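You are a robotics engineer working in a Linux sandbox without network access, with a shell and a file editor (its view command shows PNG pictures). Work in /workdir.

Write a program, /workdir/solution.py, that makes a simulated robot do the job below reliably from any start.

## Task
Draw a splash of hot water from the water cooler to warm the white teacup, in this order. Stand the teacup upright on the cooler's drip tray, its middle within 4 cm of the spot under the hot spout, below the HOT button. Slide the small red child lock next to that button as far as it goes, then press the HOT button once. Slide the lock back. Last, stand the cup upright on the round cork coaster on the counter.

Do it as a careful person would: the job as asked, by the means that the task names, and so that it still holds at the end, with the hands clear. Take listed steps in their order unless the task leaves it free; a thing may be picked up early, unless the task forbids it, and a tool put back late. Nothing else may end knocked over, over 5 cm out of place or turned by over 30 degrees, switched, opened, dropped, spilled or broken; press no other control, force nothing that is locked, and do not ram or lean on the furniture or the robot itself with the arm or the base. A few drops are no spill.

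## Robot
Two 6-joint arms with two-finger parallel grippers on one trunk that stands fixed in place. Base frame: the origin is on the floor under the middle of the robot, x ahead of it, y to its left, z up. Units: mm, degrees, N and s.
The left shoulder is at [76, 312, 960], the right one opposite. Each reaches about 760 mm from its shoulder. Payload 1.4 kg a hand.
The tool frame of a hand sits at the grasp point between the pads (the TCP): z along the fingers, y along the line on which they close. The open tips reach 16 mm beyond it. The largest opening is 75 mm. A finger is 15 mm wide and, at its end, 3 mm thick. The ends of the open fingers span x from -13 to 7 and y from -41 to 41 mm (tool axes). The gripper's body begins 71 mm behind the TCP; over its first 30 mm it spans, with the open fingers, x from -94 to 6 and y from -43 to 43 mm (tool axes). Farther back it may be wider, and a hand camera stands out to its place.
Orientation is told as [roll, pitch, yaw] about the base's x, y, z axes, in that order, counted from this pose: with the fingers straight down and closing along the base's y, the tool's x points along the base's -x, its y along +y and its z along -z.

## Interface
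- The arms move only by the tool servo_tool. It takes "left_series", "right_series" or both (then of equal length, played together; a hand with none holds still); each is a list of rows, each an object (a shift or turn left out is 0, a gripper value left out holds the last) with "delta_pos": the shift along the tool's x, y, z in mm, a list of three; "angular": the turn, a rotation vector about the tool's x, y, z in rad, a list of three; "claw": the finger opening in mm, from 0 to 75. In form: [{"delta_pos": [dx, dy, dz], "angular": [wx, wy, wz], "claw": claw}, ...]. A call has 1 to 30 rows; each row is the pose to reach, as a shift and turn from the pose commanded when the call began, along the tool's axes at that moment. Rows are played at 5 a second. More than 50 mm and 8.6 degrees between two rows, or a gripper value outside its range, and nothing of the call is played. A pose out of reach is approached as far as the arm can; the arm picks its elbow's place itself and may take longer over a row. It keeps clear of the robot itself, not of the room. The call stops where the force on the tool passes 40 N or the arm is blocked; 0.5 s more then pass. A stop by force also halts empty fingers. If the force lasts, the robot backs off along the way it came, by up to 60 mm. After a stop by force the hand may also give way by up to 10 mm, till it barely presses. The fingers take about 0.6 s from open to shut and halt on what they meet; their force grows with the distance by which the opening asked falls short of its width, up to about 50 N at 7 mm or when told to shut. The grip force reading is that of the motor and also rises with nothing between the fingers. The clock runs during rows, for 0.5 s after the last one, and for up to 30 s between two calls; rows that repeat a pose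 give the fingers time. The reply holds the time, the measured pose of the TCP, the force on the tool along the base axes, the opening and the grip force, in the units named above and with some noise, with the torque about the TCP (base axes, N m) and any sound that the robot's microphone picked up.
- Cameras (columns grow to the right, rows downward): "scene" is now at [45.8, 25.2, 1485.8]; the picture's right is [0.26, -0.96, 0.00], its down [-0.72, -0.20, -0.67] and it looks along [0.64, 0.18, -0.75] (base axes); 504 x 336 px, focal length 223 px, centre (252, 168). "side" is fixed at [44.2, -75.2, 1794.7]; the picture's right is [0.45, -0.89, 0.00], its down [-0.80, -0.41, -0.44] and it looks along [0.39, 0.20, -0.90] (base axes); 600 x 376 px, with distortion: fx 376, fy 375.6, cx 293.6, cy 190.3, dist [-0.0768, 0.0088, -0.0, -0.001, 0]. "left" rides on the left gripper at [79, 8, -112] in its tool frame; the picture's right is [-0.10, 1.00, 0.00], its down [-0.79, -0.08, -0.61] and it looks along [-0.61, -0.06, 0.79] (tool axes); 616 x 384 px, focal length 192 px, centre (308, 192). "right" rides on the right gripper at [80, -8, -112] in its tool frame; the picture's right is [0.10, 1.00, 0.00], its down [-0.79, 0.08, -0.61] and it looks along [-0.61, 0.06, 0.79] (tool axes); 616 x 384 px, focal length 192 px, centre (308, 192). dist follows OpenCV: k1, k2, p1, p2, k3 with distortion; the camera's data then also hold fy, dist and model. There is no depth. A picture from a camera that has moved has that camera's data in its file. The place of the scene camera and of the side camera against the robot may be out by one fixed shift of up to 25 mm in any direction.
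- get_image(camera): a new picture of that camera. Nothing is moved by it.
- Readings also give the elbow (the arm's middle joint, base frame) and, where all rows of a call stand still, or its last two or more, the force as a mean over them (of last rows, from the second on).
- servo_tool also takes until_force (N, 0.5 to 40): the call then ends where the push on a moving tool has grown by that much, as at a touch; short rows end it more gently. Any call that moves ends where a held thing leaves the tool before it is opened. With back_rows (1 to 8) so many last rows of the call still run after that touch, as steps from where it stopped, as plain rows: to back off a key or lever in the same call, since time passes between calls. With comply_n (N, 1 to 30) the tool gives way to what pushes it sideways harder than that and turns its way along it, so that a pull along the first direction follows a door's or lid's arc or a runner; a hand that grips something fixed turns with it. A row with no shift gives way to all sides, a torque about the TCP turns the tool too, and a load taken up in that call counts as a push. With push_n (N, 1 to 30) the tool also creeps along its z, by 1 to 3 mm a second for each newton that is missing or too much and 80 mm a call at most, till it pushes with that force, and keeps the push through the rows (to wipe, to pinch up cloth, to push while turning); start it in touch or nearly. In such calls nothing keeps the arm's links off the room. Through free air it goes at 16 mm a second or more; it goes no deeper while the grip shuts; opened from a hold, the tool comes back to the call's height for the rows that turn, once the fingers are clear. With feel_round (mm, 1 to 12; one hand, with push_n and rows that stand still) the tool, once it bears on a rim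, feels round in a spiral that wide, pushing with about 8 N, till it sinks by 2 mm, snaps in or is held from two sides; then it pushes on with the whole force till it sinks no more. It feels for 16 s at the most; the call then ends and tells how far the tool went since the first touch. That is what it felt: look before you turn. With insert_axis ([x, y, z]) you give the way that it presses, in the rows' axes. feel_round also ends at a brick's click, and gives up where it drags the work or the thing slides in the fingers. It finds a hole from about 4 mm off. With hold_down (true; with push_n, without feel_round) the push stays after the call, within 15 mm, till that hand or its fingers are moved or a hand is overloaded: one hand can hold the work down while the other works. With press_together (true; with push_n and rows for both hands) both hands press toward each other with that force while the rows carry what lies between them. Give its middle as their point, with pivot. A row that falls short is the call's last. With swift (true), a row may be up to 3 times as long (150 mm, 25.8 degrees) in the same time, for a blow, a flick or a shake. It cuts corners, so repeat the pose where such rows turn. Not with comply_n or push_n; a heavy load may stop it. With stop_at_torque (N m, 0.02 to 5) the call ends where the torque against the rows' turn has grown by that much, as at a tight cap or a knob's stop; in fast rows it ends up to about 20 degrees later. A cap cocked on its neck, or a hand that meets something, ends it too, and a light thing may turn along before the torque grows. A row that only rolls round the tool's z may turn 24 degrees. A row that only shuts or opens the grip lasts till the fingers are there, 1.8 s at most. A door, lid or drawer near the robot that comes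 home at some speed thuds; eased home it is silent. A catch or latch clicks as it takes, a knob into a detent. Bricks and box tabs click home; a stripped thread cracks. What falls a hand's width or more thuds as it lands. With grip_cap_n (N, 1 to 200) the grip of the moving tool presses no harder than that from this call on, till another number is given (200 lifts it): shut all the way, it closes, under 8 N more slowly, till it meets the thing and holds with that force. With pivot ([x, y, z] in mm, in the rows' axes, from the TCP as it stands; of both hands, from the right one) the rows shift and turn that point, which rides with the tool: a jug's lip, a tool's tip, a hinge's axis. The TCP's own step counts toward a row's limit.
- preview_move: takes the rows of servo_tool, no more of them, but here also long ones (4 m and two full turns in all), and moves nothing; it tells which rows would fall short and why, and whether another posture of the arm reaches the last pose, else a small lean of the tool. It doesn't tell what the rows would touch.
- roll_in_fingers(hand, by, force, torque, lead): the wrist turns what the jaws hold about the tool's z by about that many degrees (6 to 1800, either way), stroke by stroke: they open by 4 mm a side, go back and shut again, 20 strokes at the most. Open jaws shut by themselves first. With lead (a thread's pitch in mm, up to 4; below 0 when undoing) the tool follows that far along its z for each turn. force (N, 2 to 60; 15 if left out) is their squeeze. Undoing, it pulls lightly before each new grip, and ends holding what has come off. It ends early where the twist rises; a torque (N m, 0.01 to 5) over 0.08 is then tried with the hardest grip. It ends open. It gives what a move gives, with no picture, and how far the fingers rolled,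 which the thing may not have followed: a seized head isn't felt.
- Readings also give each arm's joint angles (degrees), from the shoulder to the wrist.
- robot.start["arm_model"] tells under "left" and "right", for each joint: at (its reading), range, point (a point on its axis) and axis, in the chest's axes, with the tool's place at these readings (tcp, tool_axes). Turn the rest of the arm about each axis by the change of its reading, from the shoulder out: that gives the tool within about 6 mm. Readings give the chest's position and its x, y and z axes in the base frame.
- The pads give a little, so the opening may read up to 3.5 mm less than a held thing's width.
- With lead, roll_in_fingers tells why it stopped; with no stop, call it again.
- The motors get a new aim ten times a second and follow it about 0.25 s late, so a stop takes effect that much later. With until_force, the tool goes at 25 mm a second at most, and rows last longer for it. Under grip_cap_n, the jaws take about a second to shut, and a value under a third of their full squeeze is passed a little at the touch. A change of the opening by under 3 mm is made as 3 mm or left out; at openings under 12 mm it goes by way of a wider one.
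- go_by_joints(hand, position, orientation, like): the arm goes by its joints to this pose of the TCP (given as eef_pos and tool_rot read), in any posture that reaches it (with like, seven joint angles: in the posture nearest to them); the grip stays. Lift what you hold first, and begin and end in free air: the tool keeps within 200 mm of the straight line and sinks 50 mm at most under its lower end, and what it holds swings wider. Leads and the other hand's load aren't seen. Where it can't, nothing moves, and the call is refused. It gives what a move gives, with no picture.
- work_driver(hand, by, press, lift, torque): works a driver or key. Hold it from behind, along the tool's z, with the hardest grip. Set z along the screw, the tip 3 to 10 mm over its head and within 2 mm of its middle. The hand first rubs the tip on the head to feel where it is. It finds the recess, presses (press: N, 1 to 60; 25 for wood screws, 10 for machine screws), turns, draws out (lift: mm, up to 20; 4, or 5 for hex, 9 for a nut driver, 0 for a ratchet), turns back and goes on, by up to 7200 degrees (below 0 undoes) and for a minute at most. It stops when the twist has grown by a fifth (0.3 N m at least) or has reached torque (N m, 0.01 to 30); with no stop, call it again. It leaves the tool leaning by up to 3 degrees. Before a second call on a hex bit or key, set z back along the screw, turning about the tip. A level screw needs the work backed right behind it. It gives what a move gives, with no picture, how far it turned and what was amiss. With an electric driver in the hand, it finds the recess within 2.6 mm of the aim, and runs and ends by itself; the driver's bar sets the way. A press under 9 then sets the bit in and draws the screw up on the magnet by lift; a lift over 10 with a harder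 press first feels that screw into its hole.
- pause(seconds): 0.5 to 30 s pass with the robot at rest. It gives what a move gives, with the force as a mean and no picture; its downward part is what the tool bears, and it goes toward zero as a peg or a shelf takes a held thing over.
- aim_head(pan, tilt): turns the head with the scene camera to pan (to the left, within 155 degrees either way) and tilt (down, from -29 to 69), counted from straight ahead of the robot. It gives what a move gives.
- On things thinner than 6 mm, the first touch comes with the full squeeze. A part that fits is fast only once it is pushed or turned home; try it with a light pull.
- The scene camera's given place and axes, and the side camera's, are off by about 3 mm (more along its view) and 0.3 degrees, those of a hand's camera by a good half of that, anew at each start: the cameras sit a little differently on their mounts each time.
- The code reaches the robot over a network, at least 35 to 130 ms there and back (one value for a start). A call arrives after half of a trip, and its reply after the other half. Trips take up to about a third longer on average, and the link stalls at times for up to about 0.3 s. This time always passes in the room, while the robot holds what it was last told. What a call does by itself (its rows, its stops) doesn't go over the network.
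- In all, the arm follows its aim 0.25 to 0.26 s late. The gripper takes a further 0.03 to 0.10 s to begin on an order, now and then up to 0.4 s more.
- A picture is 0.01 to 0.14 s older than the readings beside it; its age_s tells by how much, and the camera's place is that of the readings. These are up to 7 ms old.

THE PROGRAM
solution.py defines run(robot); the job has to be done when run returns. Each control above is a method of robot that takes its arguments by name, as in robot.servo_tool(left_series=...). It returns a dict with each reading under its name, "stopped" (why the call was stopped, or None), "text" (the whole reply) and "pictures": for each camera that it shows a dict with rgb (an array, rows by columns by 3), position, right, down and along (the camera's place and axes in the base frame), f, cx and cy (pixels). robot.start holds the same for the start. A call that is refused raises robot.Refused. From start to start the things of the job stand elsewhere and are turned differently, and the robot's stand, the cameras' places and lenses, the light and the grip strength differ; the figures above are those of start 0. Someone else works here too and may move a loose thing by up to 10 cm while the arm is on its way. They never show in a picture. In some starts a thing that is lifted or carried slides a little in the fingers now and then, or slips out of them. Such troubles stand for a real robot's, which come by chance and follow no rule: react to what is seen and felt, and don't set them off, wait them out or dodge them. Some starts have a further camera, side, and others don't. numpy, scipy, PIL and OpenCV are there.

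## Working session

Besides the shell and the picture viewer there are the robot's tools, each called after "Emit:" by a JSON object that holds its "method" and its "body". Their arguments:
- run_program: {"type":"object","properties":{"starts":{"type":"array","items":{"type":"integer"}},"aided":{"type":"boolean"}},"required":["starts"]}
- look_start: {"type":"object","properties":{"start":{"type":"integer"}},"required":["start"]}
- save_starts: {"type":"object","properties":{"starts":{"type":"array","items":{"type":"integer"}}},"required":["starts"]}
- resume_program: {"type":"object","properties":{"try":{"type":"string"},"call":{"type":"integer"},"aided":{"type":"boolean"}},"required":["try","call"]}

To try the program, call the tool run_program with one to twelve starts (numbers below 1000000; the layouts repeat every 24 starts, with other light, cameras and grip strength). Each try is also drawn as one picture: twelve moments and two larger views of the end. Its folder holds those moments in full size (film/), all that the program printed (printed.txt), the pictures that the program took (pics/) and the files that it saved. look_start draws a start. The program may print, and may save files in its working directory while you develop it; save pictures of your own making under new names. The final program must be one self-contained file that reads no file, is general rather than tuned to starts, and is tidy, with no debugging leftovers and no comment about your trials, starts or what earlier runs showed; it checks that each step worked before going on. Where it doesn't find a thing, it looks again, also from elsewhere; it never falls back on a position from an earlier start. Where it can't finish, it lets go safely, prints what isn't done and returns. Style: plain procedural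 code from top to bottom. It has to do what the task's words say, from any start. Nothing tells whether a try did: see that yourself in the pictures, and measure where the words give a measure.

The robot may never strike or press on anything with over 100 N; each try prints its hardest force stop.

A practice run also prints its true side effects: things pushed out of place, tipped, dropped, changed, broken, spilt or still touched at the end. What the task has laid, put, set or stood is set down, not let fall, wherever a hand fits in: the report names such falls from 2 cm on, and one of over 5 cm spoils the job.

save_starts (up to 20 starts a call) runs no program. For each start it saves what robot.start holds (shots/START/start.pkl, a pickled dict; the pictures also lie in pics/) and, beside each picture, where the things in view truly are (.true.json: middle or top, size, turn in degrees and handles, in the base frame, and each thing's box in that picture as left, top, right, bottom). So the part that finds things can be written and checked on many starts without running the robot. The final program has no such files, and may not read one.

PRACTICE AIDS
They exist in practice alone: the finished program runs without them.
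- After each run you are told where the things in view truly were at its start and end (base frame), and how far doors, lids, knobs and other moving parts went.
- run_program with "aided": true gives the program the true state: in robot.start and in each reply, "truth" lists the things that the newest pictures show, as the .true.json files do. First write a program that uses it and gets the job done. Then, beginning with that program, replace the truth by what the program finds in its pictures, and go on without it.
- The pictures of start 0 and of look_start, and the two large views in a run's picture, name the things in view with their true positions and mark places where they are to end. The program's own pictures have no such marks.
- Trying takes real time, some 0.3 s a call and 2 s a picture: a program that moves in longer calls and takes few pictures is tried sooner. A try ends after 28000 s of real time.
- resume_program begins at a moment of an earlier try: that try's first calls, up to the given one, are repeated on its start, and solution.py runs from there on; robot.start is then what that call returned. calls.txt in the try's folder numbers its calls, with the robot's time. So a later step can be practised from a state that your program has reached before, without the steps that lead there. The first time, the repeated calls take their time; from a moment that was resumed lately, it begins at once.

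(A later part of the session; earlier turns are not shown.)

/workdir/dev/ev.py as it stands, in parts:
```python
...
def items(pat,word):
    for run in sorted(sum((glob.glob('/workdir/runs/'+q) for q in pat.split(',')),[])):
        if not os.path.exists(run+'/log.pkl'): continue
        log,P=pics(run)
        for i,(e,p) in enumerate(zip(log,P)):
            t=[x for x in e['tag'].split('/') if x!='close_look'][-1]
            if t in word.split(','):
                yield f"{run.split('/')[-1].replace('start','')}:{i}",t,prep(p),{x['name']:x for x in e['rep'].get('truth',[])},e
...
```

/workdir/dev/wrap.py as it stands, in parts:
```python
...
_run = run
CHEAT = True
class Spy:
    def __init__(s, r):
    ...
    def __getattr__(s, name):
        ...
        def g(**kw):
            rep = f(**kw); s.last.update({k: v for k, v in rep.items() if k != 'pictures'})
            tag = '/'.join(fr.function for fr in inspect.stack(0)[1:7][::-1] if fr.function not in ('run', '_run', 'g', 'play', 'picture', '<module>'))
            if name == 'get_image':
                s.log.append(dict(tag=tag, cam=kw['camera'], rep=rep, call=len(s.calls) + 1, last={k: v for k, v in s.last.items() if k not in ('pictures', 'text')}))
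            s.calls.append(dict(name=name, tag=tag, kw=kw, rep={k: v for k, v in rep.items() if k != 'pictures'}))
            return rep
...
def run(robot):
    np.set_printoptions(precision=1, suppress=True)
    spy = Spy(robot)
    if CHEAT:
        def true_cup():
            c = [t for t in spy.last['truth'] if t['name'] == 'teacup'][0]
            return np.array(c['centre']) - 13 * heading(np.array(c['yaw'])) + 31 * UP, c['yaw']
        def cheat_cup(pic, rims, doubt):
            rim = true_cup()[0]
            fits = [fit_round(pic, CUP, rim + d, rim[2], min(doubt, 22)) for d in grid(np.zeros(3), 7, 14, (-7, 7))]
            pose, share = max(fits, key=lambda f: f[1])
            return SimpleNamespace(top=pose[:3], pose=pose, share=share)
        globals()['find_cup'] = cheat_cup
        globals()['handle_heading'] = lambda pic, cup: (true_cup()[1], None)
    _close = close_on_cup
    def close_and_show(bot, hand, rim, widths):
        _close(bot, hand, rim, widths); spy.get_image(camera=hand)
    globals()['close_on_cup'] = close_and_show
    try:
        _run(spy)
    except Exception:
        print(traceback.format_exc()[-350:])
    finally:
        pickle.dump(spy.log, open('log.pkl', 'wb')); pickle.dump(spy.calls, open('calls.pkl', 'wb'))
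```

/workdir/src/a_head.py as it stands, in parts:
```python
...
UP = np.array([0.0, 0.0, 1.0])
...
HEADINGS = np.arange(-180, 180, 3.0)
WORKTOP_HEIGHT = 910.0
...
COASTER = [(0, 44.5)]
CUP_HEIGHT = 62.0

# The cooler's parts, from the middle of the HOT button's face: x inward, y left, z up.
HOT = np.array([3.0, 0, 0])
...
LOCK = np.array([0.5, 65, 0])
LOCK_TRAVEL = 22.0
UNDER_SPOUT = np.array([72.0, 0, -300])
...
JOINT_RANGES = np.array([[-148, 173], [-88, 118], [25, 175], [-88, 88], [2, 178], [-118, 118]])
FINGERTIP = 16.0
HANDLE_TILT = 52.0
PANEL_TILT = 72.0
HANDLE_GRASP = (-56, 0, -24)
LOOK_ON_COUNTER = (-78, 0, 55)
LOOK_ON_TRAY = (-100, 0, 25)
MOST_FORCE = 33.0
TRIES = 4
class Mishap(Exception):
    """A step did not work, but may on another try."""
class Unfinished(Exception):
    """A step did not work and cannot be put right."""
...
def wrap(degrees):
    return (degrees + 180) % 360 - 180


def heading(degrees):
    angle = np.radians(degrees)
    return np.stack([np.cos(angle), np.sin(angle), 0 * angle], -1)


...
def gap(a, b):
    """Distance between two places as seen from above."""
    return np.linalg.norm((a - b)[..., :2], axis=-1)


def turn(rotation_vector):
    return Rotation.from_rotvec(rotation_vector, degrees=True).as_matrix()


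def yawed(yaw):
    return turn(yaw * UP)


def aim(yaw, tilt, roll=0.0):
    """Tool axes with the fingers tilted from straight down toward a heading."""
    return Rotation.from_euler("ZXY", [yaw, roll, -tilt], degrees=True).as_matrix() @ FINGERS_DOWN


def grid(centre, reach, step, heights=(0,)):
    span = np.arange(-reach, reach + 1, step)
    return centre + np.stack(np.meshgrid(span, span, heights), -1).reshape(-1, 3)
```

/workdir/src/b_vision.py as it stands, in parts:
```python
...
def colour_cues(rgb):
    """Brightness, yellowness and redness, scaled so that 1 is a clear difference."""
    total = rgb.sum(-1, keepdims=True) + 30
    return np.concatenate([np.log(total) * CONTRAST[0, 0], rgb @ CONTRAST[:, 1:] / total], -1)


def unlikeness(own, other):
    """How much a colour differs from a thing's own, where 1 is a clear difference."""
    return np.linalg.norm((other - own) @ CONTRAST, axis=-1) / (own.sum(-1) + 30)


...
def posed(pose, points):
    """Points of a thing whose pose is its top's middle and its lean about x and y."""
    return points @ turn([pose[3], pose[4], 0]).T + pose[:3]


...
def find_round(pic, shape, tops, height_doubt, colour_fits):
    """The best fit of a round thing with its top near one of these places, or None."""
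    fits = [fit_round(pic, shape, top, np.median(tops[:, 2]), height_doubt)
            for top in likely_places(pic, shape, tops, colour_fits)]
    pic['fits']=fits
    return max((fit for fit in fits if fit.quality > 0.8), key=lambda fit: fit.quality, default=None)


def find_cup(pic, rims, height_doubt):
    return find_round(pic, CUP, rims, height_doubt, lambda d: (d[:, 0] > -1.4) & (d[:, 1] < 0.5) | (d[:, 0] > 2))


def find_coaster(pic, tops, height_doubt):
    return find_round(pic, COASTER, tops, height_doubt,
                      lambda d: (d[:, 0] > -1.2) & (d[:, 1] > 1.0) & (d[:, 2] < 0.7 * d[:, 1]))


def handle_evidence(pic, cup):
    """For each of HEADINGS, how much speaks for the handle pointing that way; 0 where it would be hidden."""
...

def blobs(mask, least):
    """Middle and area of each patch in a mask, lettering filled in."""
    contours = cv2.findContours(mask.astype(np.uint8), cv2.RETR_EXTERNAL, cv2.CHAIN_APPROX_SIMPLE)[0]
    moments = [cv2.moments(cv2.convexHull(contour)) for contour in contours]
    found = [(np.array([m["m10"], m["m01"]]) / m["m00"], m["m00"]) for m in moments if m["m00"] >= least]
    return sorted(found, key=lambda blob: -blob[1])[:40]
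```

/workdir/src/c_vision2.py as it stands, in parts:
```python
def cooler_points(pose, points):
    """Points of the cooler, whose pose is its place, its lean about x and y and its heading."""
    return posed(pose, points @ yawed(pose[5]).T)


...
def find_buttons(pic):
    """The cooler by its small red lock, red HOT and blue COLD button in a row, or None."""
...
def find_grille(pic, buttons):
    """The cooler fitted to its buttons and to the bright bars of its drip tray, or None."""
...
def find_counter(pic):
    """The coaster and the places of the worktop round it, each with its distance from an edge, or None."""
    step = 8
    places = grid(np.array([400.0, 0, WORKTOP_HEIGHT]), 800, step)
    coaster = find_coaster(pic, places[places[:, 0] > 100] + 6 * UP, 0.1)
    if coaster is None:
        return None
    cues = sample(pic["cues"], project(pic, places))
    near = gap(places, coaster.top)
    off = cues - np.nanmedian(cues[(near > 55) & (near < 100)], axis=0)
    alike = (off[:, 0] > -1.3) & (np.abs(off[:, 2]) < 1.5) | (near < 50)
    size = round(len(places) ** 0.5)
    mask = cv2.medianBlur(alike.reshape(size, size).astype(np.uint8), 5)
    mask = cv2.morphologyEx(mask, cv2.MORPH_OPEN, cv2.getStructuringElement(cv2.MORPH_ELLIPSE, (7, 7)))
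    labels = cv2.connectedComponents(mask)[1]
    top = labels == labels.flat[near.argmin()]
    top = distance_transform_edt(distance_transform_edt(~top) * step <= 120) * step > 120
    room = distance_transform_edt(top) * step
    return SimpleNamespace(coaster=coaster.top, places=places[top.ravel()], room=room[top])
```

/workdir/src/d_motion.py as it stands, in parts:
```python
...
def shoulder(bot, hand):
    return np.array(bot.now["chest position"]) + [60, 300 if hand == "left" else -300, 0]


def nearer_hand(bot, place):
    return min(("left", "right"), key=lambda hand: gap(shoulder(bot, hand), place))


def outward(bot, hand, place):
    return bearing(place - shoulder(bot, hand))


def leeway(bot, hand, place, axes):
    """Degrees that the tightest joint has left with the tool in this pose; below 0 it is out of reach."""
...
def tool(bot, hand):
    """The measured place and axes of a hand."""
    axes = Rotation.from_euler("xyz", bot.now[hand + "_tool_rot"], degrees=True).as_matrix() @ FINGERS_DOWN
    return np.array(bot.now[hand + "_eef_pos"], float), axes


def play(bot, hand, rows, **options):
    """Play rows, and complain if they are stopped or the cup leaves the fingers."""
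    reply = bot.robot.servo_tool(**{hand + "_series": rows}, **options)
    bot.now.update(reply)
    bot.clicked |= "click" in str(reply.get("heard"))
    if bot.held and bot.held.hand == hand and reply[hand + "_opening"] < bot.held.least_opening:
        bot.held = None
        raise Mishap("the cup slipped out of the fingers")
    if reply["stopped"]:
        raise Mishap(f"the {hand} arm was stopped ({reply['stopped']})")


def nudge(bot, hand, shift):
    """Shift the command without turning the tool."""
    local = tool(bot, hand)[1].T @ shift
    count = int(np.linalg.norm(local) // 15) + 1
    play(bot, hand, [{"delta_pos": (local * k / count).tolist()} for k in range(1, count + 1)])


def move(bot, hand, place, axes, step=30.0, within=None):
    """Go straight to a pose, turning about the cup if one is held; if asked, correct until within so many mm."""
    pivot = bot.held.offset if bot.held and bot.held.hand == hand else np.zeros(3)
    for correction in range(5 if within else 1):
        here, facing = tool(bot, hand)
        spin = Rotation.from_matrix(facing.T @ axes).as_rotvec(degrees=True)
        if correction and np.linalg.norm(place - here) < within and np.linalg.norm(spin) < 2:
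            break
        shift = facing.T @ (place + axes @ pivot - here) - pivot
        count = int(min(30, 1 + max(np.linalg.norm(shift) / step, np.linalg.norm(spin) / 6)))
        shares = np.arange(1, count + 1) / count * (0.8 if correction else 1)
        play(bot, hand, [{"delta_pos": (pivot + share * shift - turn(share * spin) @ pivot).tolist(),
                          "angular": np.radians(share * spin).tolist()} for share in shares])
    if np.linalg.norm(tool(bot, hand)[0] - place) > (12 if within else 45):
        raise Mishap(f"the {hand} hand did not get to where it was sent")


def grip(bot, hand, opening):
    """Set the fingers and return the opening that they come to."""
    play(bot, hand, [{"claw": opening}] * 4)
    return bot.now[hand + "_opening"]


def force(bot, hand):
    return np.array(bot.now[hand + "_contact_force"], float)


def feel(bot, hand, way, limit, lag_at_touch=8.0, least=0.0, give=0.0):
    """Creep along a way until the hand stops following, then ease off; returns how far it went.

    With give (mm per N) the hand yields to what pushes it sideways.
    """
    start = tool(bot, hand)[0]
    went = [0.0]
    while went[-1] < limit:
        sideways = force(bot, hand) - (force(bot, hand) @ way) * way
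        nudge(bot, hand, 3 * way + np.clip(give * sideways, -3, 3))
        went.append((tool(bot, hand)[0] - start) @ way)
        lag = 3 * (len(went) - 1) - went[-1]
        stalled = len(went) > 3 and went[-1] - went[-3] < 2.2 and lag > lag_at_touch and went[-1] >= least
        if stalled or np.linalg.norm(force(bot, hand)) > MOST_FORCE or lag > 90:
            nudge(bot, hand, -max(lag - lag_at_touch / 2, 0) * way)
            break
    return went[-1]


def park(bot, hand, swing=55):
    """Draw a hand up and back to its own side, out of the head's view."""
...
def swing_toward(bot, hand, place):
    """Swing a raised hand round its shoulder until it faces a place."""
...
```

```bash
cd /workdir && python - <<'E'
import pickle,glob
for r in ['012_start49','013_start49','014_start49','007_start27','014_start50','014_start51','014_start55']:
    L=pickle.load(open(f'runs/{r}/log.pkl','rb'));o=[]
    for e in L[:9]:
        c=[(t['centre'][:2],t['yaw']) for t in e['rep'].get('truth',[]) if t['name']=='teacup']
        if c and (not o or o[-1][1]!=c[0]): o.append((e['tag'].split('/')[-2:][0],c[0]))
    print(r,o[:4])
    print('   coaster',sorted({tuple(t['centre']) for e in L for t in e['rep'].get('truth',[]) if t['name']=='cork coaster'}))
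E
python - <<'E'
s=open('/workdir/src/b_vision.py').read()
s=s.replace("    pic['fits']=fits\n","")
s=s.replace('''def blobs(''','''def likeliest_heading(evidence):
    """The heading with the most evidence, and whether it is well ahead of all others."""
    best = HEADINGS[evidence.argmax()]
    return best, evidence.max() - evidence[np.abs(wrap(HEADINGS - best)) > 25].max() > 4


def blobs(''')
open('/workdir/src/b_vision.py','w').write(s)

s=open('/workdir/src/c_vision2.py').read()
s=s.replace('''    coaster = find_coaster(pic, places[places[:, 0] > 100] + 6 * UP, 0.1)
    if coaster is None:
''','''    coaster = find_coaster(pic, places[(places[:, 0] > 100) & (gap(places, UP) < 950)] + COASTER_HEIGHT * UP, 0.1)
    if coaster is None or coaster.quality < 1.3:
''')
open('/workdir/src/c_vision2.py','w').write(s)

s=open('/workdir/src/a_head.py').read()
s=s.replace("CUP_HEIGHT = 62.0\n","CUP_HEIGHT = 62.0\nCOASTER_HEIGHT = 6.0\n")
open('/workdir/src/a_head.py','w').write(s)

s=open('/workdir/src/d_motion.py').read()
s=s.replace('''        bot.held = None
        raise Mishap("the cup slipped''','''        note_release(bot)
        raise Mishap("the cup slipped''')
s=s.replace('''def play(''','''def note_release(bot):
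    """Remember that the cup has left the fingers, and whether that was down at the drip tray."""
    bot.cup_on_tray = tool(bot, bot.held.hand)[0][2] < WORKTOP_HEIGHT - 150
    bot.held = None


def play(''')
s=s.replace('''    pivot = bot.held.offset if bot.held and bot.held.hand == hand else np.zeros(3)
''','''    holding = bot.held and bot.held.hand == hand
    pivot = bot.held.offset if holding else np.zeros(3)
''')
s=s.replace('''        raise Mishap(f"the {hand} hand did not get to where it was sent")
''','''        raise Mishap(f"the {hand} hand did not get to where it was sent")
    if holding:
        bot.held.trail.append((place, axes))
''')
s=s.replace("least=0.0, give=0.0):","least=0.0, yielding=False):")
s=s.replace("    With give (mm per N) the hand yields to what pushes it sideways.","    The hand keeps to its line or, if yielding, gives way to what pushes it sideways.")
s=s.replace('''        sideways = force(bot, hand) - (force(bot, hand) @ way) * way
        nudge(bot, hand, 3 * way + np.clip(give * sideways, -3, 3))
''','''        aside = 0.4 * force(bot, hand) if yielding else 0.7 * (start - tool(bot, hand)[0])
        nudge(bot, hand, 3 * way + np.clip(aside - (aside @ way) * way, -3, 3))
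''')
open('/workdir/src/d_motion.py','w').write(s)
E
cat > src/e_task.py <<'E'
# ---------------------------------------------------------------- looking

def picture(bot, camera):
    pic = dict(bot.robot.get_image(camera=camera)["pictures"][camera])
    for key in ("position", "right", "down", "along"):
        pic[key] = np.array(pic[key], float)
    pic["soft"] = cv2.GaussianBlur(pic["rgb"].astype(np.float32), (0, 0), 0.7)
    pic["grain"] = unlikeness(cv2.GaussianBlur(pic["soft"], (0, 0), 2), pic["soft"])[..., None]
    pic["cues"] = colour_cues(pic["soft"])
    pic["lean_doubt"] = 0.05 if camera == "scene" else 2.0
    return pic


def levelled(bot, hand, pose):
    """A thing's place for the hand that sees it, given how upright things seem to lean in its picture."""
    here = tool(bot, hand)[0]
    return here + turn([pose[3], pose[4], 0]).T @ (pose[:3] - here)


def search_room(bot, finder, what, cameras=("scene",)):
    """Look round, with the head turned and the arms swung in several ways, until the finder finds something."""
    views = np.roll(HEAD_VIEWS, -bot.attempt, axis=0).tolist()
    for swing in (55, 10, 85):
        for hand in HANDS:
            park(bot, hand, swing)
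        for pan, tilt in views:
            bot.now.update(bot.robot.aim_head(pan=pan, tilt=tilt))
            bot.now.update(bot.robot.pause(seconds=0.5))
            for camera in cameras if [pan, tilt] == views[0] else ("scene",):
                found = finder(picture(bot, camera))
                if found is not None:
                    return found
    raise Unfinished(f"{what} cannot be seen")


def locate_cup(bot):
    """The place of the rim of the cup on the worktop, as the head sees it."""
    def finder(pic):
        bot.counter = bot.counter or find_counter(pic)
        if bot.counter is None:
            return None
        places = bot.counter.places
        in_reach = np.minimum(*(gap(places, shoulder(bot, hand)) for hand in HANDS)) < 720
        return find_cup(pic, places[in_reach] + CUP_HEIGHT * UP, 0.1)

    return search_room(bot, finder, "the upright cup by the coaster").top


def locate_coaster(bot):
    """Bring the coaster's place up to date, unless the head finds it covered."""
    def finder(pic):
        coaster = find_coaster(pic, bot.counter.places + COASTER_HEIGHT * UP, 0.1)
        return coaster.top if coaster and coaster.quality > 1.3 else bot.counter.coaster

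    bot.counter.coaster = search_room(bot, finder, "the coaster")


def places_round(guess):
    return grid(guess, 120, 5, (-24, -12, 0, 12, 24))


def close_look(bot, hand, finder, guess, viewpoint, what):
    """Measure a round thing with a hand's camera; a faint or unexpected find has to be seen twice."""
    glimpsed = False
    for sidestep in (0, 10, -10, 20, -20):
        place, axes = viewpoint(guess)
        if leeway(bot, hand, place, axes) < 0:
            break
        move(bot, hand, place + sidestep * axes[:, 1] + abs(sidestep) / 2 * UP, axes, within=6)
        pic = picture(bot, hand)
        found = finder(pic, places_round(guess), 40)
        if found is not None:
            found.pic, found.place = pic, levelled(bot, hand, found.pose)
            off = np.linalg.norm(found.place - guess)
            if off < 22 and found.quality > 1.1 or off < 12 and glimpsed:
                return found
            guess, glimpsed = found.place, True
    raise Mishap(f"the {hand} hand did not see {what}")


def inspect_cup(bot, hand, rim):
    """The cup's rim and the way its handle points, seen from as steeply above as the arm allows."""
    def viewpoint(rim):
        for tilt in range(5, 60, 5):
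            axes = aim(outward(bot, hand, rim) + swerve, tilt)
            place = rim - 20 * UP - axes @ [28, 0, 100]
            if leeway(bot, hand, place, axes) > 6:
                break
        return place, axes

    swing_toward(bot, hand, rim)
    evidence = np.zeros(len(HEADINGS))
    for swerve in (0, 35, -35):
        if swerve and leeway(bot, hand, *viewpoint(rim)) < 6:
            continue
        cup = close_look(bot, hand, find_cup, rim, viewpoint, "the cup")
        evidence += handle_evidence(cup.pic, cup)
        rim, (handle, sure) = cup.place, likeliest_heading(evidence)
        if sure:
            break
    return rim, handle


def measure_cooler(bot):
    """Find the cooler, and measure it with the camera of the hand that will work it."""
    rough = search_room(bot, find_buttons, "the cooler's buttons", ("scene",) + HANDS).pose
    hand = bot.server = nearer_hand(bot, rough[:3])
    bot.hot, bot.facing = rough[:3], rough[5]
    swing_toward(bot, hand, bot.hot)
    grip(bot, hand, 0)
    for offset in ([-130, -55, 90], [-150, -45, 110], [-115, -70, 100], [-165, -55, 85]):
        move(bot, hand, at_cooler(bot, offset), aim(bot.facing, 35), within=6)
        pic = picture(bot, hand)
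        buttons = find_buttons(pic)
        fit = buttons and find_grille(pic, buttons)
        if fit:
            bot.hot, bot.facing = levelled(bot, hand, fit.pose), fit.pose[5]
            return
    raise Mishap("the cooler's buttons and drip tray cannot be made out")


def at_cooler(bot, offset):
    return bot.hot + yawed(bot.facing) @ offset


# ---------------------------------------------------------------- handling the cup

def handle_pose(rim, yaw, offset=HANDLE_GRASP):
    return rim + yawed(yaw) @ offset, aim(yaw, HANDLE_TILT)


def rim_pose(rim, yaw, tilt, side, height=-8):
    return rim + yawed(yaw) @ [2, 40 * side, height], aim(yaw, tilt, -7 * side)


def handle_leeway(bot, hand, rim, yaw):
    """The joints' leeway for looking at the cup and taking its handle along a heading."""
    if abs(wrap(yaw - outward(bot, hand, rim))) > 50:
        return -1.0
    return min(leeway(bot, hand, *handle_pose(rim, yaw, offset)) for offset in (HANDLE_GRASP, LOOK_ON_COUNTER))


def best_heading(bot, hands, rim):
    """The heading of a hold on the handle that suits these hands best."""
    return max(range(-120, 121, 4), key=lambda yaw: min(
        min(handle_leeway(bot, hand, rim, yaw), 15) - abs(yaw - outward(bot, hand, rim)) / 5 for hand in hands))


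def sight_before_grasp(bot, hand, rim, handle, viewpoint):
    """The rim's place from close by, after checking that a cup that was moved has not been turned."""
    cup = close_look(bot, hand, find_cup, rim, viewpoint, "the cup")
    seen, sure = likeliest_heading(handle_evidence(cup.pic, cup))
    if not bot.cup_on_tray and (gap(cup.place, rim) > 45 or sure and abs(wrap(seen - handle)) > 25):
        raise Mishap("the cup does not stand as it did")
    return cup.place


def close_on_cup(bot, hand, rim, widths):
    """Shut the fingers and check that they hold a part of the cup that wide."""
    if not widths[0] < grip(bot, hand, 0) < widths[1]:
        raise Mishap("the fingers missed the cup")
    here, axes = tool(bot, hand)
    bot.held = SimpleNamespace(hand=hand, offset=axes.T @ (rim - here), least_opening=widths[0] / 2,
                               trail=[(here, axes)])


def take_handle(bot, hand, rim, yaw, look_from):
    """Take the cup by its handle, approaching along a heading, and lift it a little."""
    grip(bot, hand, 75)
    rim = sight_before_grasp(bot, hand, rim, yaw + 180, lambda rim: handle_pose(rim, yaw, look_from))
    place, axes = handle_pose(rim, yaw)
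    if leeway(bot, hand, place, axes) < 0:
        raise Mishap("the cup's handle is out of reach")
    grip(bot, hand, 55)
    move(bot, hand, *handle_pose(rim, yaw, (-70, 0, -20)), step=15, within=4)
    move(bot, hand, place, axes, step=8, within=2.5)
    close_on_cup(bot, hand, rim, (7, 24))
    move(bot, hand, place + 22 * UP, axes, step=8)


def set_down(bot, hand, place, axes):
    """Lower the cup from just above this pose of the hand until it stands, and let go."""
    move(bot, hand, place + 26 * UP, axes, step=15, within=3)
    nudge(bot, hand, -9 * UP)
    room = tool(bot, hand)[0][2] - place[2]
    if feel(bot, hand, -UP, room + 30, least=room - 20) >= room + 30:
        raise Mishap("the cup met nothing to stand on")
    note_release(bot)
    grip(bot, hand, bot.now[hand + "_opening"] + 40)


def leave_cup(bot, hand, rim, yaw):
    """Set down the cup that hangs by its handle, and draw the fingers off it."""
    set_down(bot, hand, *handle_pose(rim, yaw))
    move(bot, hand, *handle_pose(rim, yaw, (-88, 0, 0)), step=12)
    grip(bot, hand, 75)


def transfer_spot(bot):
    """The rim's place for a cup on free worktop, as near to the hand that works the cooler as is safe."""
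    counter = bot.counter
    free = counter.places[(counter.room >= 80) & (gap(counter.places, counter.coaster) > 105)]
    free = free[gap(free, shoulder(bot, bot.server)) > 400]
    if not len(free):
        raise Unfinished("there is no free place on the counter")
    return free[gap(free, shoulder(bot, bot.server)).argmin()] + CUP_HEIGHT * UP


def plan_turn(bot, hand, rim, handle, spot, wanted):
    """Tilt, side of the rim and the two headings that bring the handle nearest to the wanted way."""
    def headings(place, tilt, side):
        return [(off, outward(bot, hand, place) + off) for off in range(-90, 91, 6)
                if all(leeway(bot, hand, *rim_pose(place, outward(bot, hand, place) + off, tilt, side, height)) > 6
                       for height in (-8, 55))]

    plans = []
    for tilt, side in product((26, 36, 46), (1, -1)):
        for (off, take), (off_after, put) in product(headings(rim, tilt, side), headings(spot, tilt, side)):
            if abs(wrap(handle - take - 90 * side)) > 75 and abs(put - take) < 170:
                cost = 4 * abs(wrap(handle + put - take - wanted)) + tilt + (off ** 2 + off_after ** 2) / 80
                plans.append((cost, tilt, side, take, put))
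    if not plans:
        raise Mishap("the cup is out of reach")
    return min(plans)[1:]


def turn_cup(bot, hand, rim, handle, spot, wanted):
    """Carry the cup by its rim to the spot, turning its handle toward the wanted way."""
    tilt, side, take, put = plan_turn(bot, hand, rim, handle, spot, wanted)
    grip(bot, hand, 42)
    rim = sight_before_grasp(bot, hand, rim, handle, lambda rim: rim_pose(rim, take, tilt, side, 55))
    place, axes = rim_pose(rim, take, tilt, side)
    move(bot, hand, place + 30 * UP, axes, step=15, within=4)
    move(bot, hand, place, axes, step=10, within=3)
    close_on_cup(bot, hand, rim, (2, 12))
    move(bot, hand, place + 35 * UP, axes, step=10)
    spot = np.r_[spot[:2], rim[2]]
    move(bot, hand, *rim_pose(spot, put, tilt, side, 27), step=20)
    set_down(bot, hand, *rim_pose(spot, put, tilt, side))
    move(bot, hand, *rim_pose(spot, put, tilt, side, 60), step=15)
    return spot


def fetch_from_counter(bot, taker):
    """End with the cup's handle in the taker's fingers, well above the counter."""
    rim = locate_cup(bot)
    hand = nearer_hand(bot, rim)
    rim, handle = inspect_cup(bot, hand, rim)
    for turns in range(TRIES):
        if handle_leeway(bot, taker, rim, handle + 180) > 4:
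            break
        if turns == TRIES - 1:
            raise Mishap("the cup's handle could not be turned toward the hand")
        spot = transfer_spot(bot)
        rim = turn_cup(bot, hand, rim, handle, spot, outward(bot, taker, spot) + 175)
        rim, handle = inspect_cup(bot, hand, rim)
    if hand != taker:
        park(bot, hand)
        swing_toward(bot, taker, rim)
    take_handle(bot, taker, rim, handle + 180, LOOK_ON_COUNTER)
    here, axes = tool(bot, taker)
    move(bot, taker, here + 25 * UP, axes, step=12)


def pass_cooler(bot, down):
    """Lead the hand along the cooler's front, down to the drip tray or up from it."""
    route = [[-165, 10, 100], [-135, 0, -125], [-100, 0, -225]]
    for offset in route if down else route[::-1]:
        move(bot, bot.server, at_cooler(bot, offset), aim(bot.facing, HANDLE_TILT), step=22)


def wanted_on_tray(bot):
    return at_cooler(bot, UNDER_SPOUT + [-3, 0, CUP_HEIGHT])


def fetch_from_tray(bot):
    swing_toward(bot, bot.server, bot.hot)
    pass_cooler(bot, down=True)
    take_handle(bot, bot.server, wanted_on_tray(bot), bot.facing, LOOK_ON_TRAY)


def cup_to_tray(bot):
    hand, rim = bot.server, wanted_on_tray(bot)
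    if bot.cup_on_tray:
        fetch_from_tray(bot)
    else:
        fetch_from_counter(bot, hand)
        pass_cooler(bot, down=True)
    leave_cup(bot, hand, rim, bot.facing)
    cup = close_look(bot, hand, find_cup, rim, lambda rim: handle_pose(rim, bot.facing, LOOK_ON_TRAY), "the cup")
    if gap(cup.place, rim) > 20:
        raise Mishap("the cup does not stand under the hot spout")
    pass_cooler(bot, down=False)


def cup_to_transfer_spot(bot, hands):
    """Stand the held cup where all these hands can take its handle."""
    hand, spot = bot.held.hand, transfer_spot(bot)
    yaw = best_heading(bot, hands, spot)
    move(bot, hand, *handle_pose(spot + 50 * UP, yaw), step=22)
    leave_cup(bot, hand, spot, yaw)
    move(bot, hand, *handle_pose(spot, yaw, LOOK_ON_COUNTER), step=20)


def cup_to_coaster(bot):
    locate_coaster(bot)
    rim = bot.counter.coaster + CUP_HEIGHT * UP
    hand = nearer_hand(bot, rim)
    if bot.cup_on_tray:
        fetch_from_tray(bot)
        pass_cooler(bot, down=False)
        if handle_leeway(bot, bot.server, rim, best_heading(bot, [bot.server], rim)) > 12:
            hand = bot.server
        else:
            cup_to_transfer_spot(bot, [bot.server, hand])
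    if not bot.held:
        fetch_from_counter(bot, hand)
    yaw = best_heading(bot, [hand], rim)
    coaster = close_look(bot, hand, find_coaster, bot.counter.coaster,
                         lambda top: handle_pose(top + (CUP_HEIGHT + 55) * UP, yaw), "the coaster")
    rim = coaster.place + CUP_HEIGHT * UP
    leave_cup(bot, hand, rim, yaw)
    cup = close_look(bot, hand, find_cup, rim, lambda rim: handle_pose(rim, yaw, LOOK_ON_COUNTER), "the cup")
    foot = posed(cup.pose, -CUP_HEIGHT * UP)
    under = find_coaster(cup.pic, places_round(foot), 40)
    if gap(foot, (under if under and under.quality > 1.1 else coaster).top) > 16:
        raise Mishap("the cup does not stand in the middle of the coaster")
    park(bot, hand)


# ---------------------------------------------------------------- working the cooler

def look_at_panel(bot):
    """The places of HOT and of the lock for the hand, and how far the lock is slid up."""
    hand = bot.server
    swing_toward(bot, hand, bot.hot)
    grip(bot, hand, 38)
    for offset in ([-55, 63, 48], [-75, 45, 62], [-70, 70, 65], [-90, 20, 60]):
        move(bot, hand, at_cooler(bot, offset), aim(bot.facing, PANEL_TILT), within=6)
        fit = find_buttons(picture(bot, hand))
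        if fit and np.linalg.norm(fit.pose[:3] - bot.hot) < 45:
            hot, lock = cooler_points(fit.pose, np.array([[0, 0, 0], LOCK + fit.slide * UP]))
            return hot, lock, fit.slide
    raise Mishap("the cooler's buttons cannot be made out")


def slide_lock(bot, goal):
    """Pinch the lock and slide it to its upper or lower stop, until it is seen to be there."""
    hand, axes, inward = bot.server, aim(bot.facing, PANEL_TILT), heading(bot.facing)
    way = UP if goal else -UP
    for attempt in range(TRIES + 1):
        _, lock, slide = look_at_panel(bot)
        if abs(slide - goal) < 3:
            return
        if attempt == TRIES:
            raise Unfinished("the child lock does not slide")
        place = lock - FINGERTIP * axes[:, 2]
        move(bot, hand, place - 18 * inward, axes, step=15, within=2.5)
        move(bot, hand, place - 4 * inward, axes, step=5, within=2.5)
        feel(bot, hand, inward, 16, lag_at_touch=5)
        nudge(bot, hand, -7 * inward)
        if 14 < grip(bot, hand, 0) < 25:
            feel(bot, hand, way, 32, lag_at_touch=18 + 12 * attempt, least=abs(slide - goal) - 3, yielding=True)
        grip(bot, hand, 38)
        nudge(bot, hand, -35 * inward)


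def open_lock(bot):
    slide_lock(bot, LOCK_TRAVEL)


def shut_lock(bot):
    slide_lock(bot, 0)


def press_hot(bot):
    """Press HOT with the shut fingertips until it clicks, and come off it at once; never after it has clicked."""
    hand, axes, inward = bot.server, aim(bot.facing, PANEL_TILT), heading(bot.facing)
    if bot.attempt and bot.clicked:
        return
    bot.clicked = False
    hot = look_at_panel(bot)[0]
    grip(bot, hand, 0)
    place = hot - FINGERTIP * axes[:, 2]
    move(bot, hand, place - 25 * inward, axes, step=15, within=3)
    move(bot, hand, place - 10 * inward, axes, step=5, within=2.5)
    sent = 0
    while not bot.clicked and sent < 60 and np.linalg.norm(force(bot, hand)) < MOST_FORCE:
        nudge(bot, hand, 3 * inward)
        sent += 3
    nudge(bot, hand, 2 * inward)
    nudge(bot, hand, -(sent + 25) * inward)
    if not bot.clicked:
        raise Mishap("the HOT button did not click")


# ---------------------------------------------------------------- the job

def withdraw(bot):
    """Take a held cup back the way it came, and bring both hands clear of everything."""
    if bot.held:
        hand, trail = bot.held.hand, bot.held.trail
        for pose in trail[:0:-1]:
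            move(bot, hand, *pose, step=22)
        set_down(bot, hand, *trail[0])
    for hand in HANDS:
        here, axes = tool(bot, hand)
        depth, beside, height = yawed(-bot.facing) @ (here - bot.hot)
        at_cooler_front = hand == bot.server and beside < 200 and height < 70
        if not (at_cooler_front and height > -100 and bot.now[hand + "_opening"] < 3):
            grip(bot, hand, min(bot.now[hand + "_opening"] + 25, 75))
        if at_cooler_front:
            move(bot, hand, at_cooler(bot, [min(depth, -110), beside, height + 5]), axes, step=15)
            for level in (max(height, -125), 100):
                move(bot, hand, at_cooler(bot, [-150, 0, level]), aim(bot.facing, HANDLE_TILT))
        elif here[2] < WORKTOP_HEIGHT + 115:
            move(bot, hand, np.r_[here[:2], WORKTOP_HEIGHT + 125], axes, step=15)
        park(bot, hand)


def get_clear(bot):
    """Withdraw, trying again if that is hindered too."""
    for _ in range(TRIES):
        try:
            return withdraw(bot)
        except (Mishap, bot.robot.Refused) as trouble:
            print(f"Trouble while withdrawing: {trouble}.")


def succeeds(bot, step):
    """Do a step, getting clear and beginning it again after a mishap."""
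    for bot.attempt in range(TRIES):
        try:
            step(bot)
            return True
        except (Mishap, Unfinished, bot.robot.Refused) as trouble:
            print(f"Trouble: {trouble}.")
            get_clear(bot)
            if isinstance(trouble, Unfinished) or bot.held:
                break
    return False


def run(robot):
    bot = SimpleNamespace(robot=robot, now=dict(robot.start), attempt=0, server=None, hot=np.zeros(3), facing=0.0,
                          counter=None, held=None, cup_on_tray=False, clicked=False)
    to_do = {measure_cooler: "find the water cooler",
             cup_to_tray: "stand the cup under the hot spout",
             open_lock: "slide the child lock open",
             press_hot: "press HOT",
             shut_lock: "slide the child lock back",
             cup_to_coaster: "stand the cup on the coaster"}
    for step in list(to_do):
        if not succeeds(bot, step):
            if step in (open_lock, press_hot) and succeeds(bot, shut_lock):
                del to_do[shut_lock]
                get_clear(bot)
            print("Not done:", "; ".join(to_do.values()))
            return
        del to_do[step]
    print("Done: the cup stands on the coaster with its splash of hot water.")
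E
python - <<'E'
s=open('/workdir/src/a_head.py').read()
s=s.replace("FINGERTIP = 16.0\n",'HANDS = ("left", "right")\nHEAD_VIEWS = [(5, 52), (25, 56), (-35, 52), (45, 50), (-65, 50), (0, 38)]\nFINGERTIP = 16.0\n')
open('/workdir/src/a_head.py','w').write(s)
s=open('/workdir/src/d_motion.py').read()
s=s.replace('min(("left", "right"), key','min(HANDS, key')
open('/workdir/src/d_motion.py','w').write(s)
s=open('/workdir/dev/wrap.py').read()
a=s.index('    if CHEAT:');b=s.index('    try:\n')
s=s[:a]+'''    _look = close_look
    def look(bot, hand, finder, guess, viewpoint, what):
        f = _look(bot, hand, finder, guess, viewpoint, what); spy.log[-1]['found'] = dict(pose=f.pose, quality=f.quality, place=f.place, what=what); return f
    globals()['close_look'] = look
'''+s[b:]
s=s.replace("CHEAT = True\n","").replace("'g', 'play'","'g', 'look', 'succeeds', 'play'").replace("[1:7]","[1:9]")
open('/workdir/dev/wrap.py','w').write(s)
s=open('/workdir/dev/ev.py').read()
s=s.replace("if x!='close_look'","if x not in('close_look','sight_before_grasp')")
open('/workdir/dev/ev.py','w').write(s)
E
sh dev/mk.sh
```

```text
012_start49 [('measure_cooler', ([379.0, 300.0], 178.0)), ('inspect_cup', ([353.0, 279.0], 48.0)), ('inspect_cup', ([349.0, 258.0], -91.0))]
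   coaster [(469.0, 456.0, 913.0)]
013_start49 [('measure_cooler', ([379.0, 300.0], 178.0)), ('turn_cup', ([448.0, 263.0], 177.0))]
   coaster [(469.0, 456.0, 913.0)]
014_start49 [('measure_cooler', ([379.0, 300.0], 178.0)), ('turn_cup', ([379.0, 301.0], 177.0)), ('inspect_cup', ([337.0, 266.0], -123.0)), ('take_handle', ([334.0, 269.0], -121.0))]
   coaster [(469.0, 456.0, 913.0)]
007_start27 [('front', ([564.0, 272.0], 6.0)), ('hover', ([653.0, 312.0], 7.0))]
   coaster [(455.0, 441.0, 913.0)]
014_start50 [('measure_cooler', ([490.0, 311.0], 170.0)), ('turn_cup', ([572.0, 283.0], 175.0))]
   coaster [(366.0, 494.0, 913.0)]
014_start51 [('measure_cooler', ([564.0, 272.0], 6.0)), ('turn_cup', ([563.0, 273.0], 5.0)), ('inspect_cup', ([353.0, 275.0], -119.0))]
   coaster [(455.0, 441.0, 913.0)]
014_start55 [('measure_cooler', ([389.0, 271.0], 85.0)), ('turn_cup', ([389.0, 269.0], 82.0)), ('inspect_cup', ([378.0, 293.0], -139.0))]
   coaster [(406.0, 453.0, 913.0)]
1021 solution.py
```

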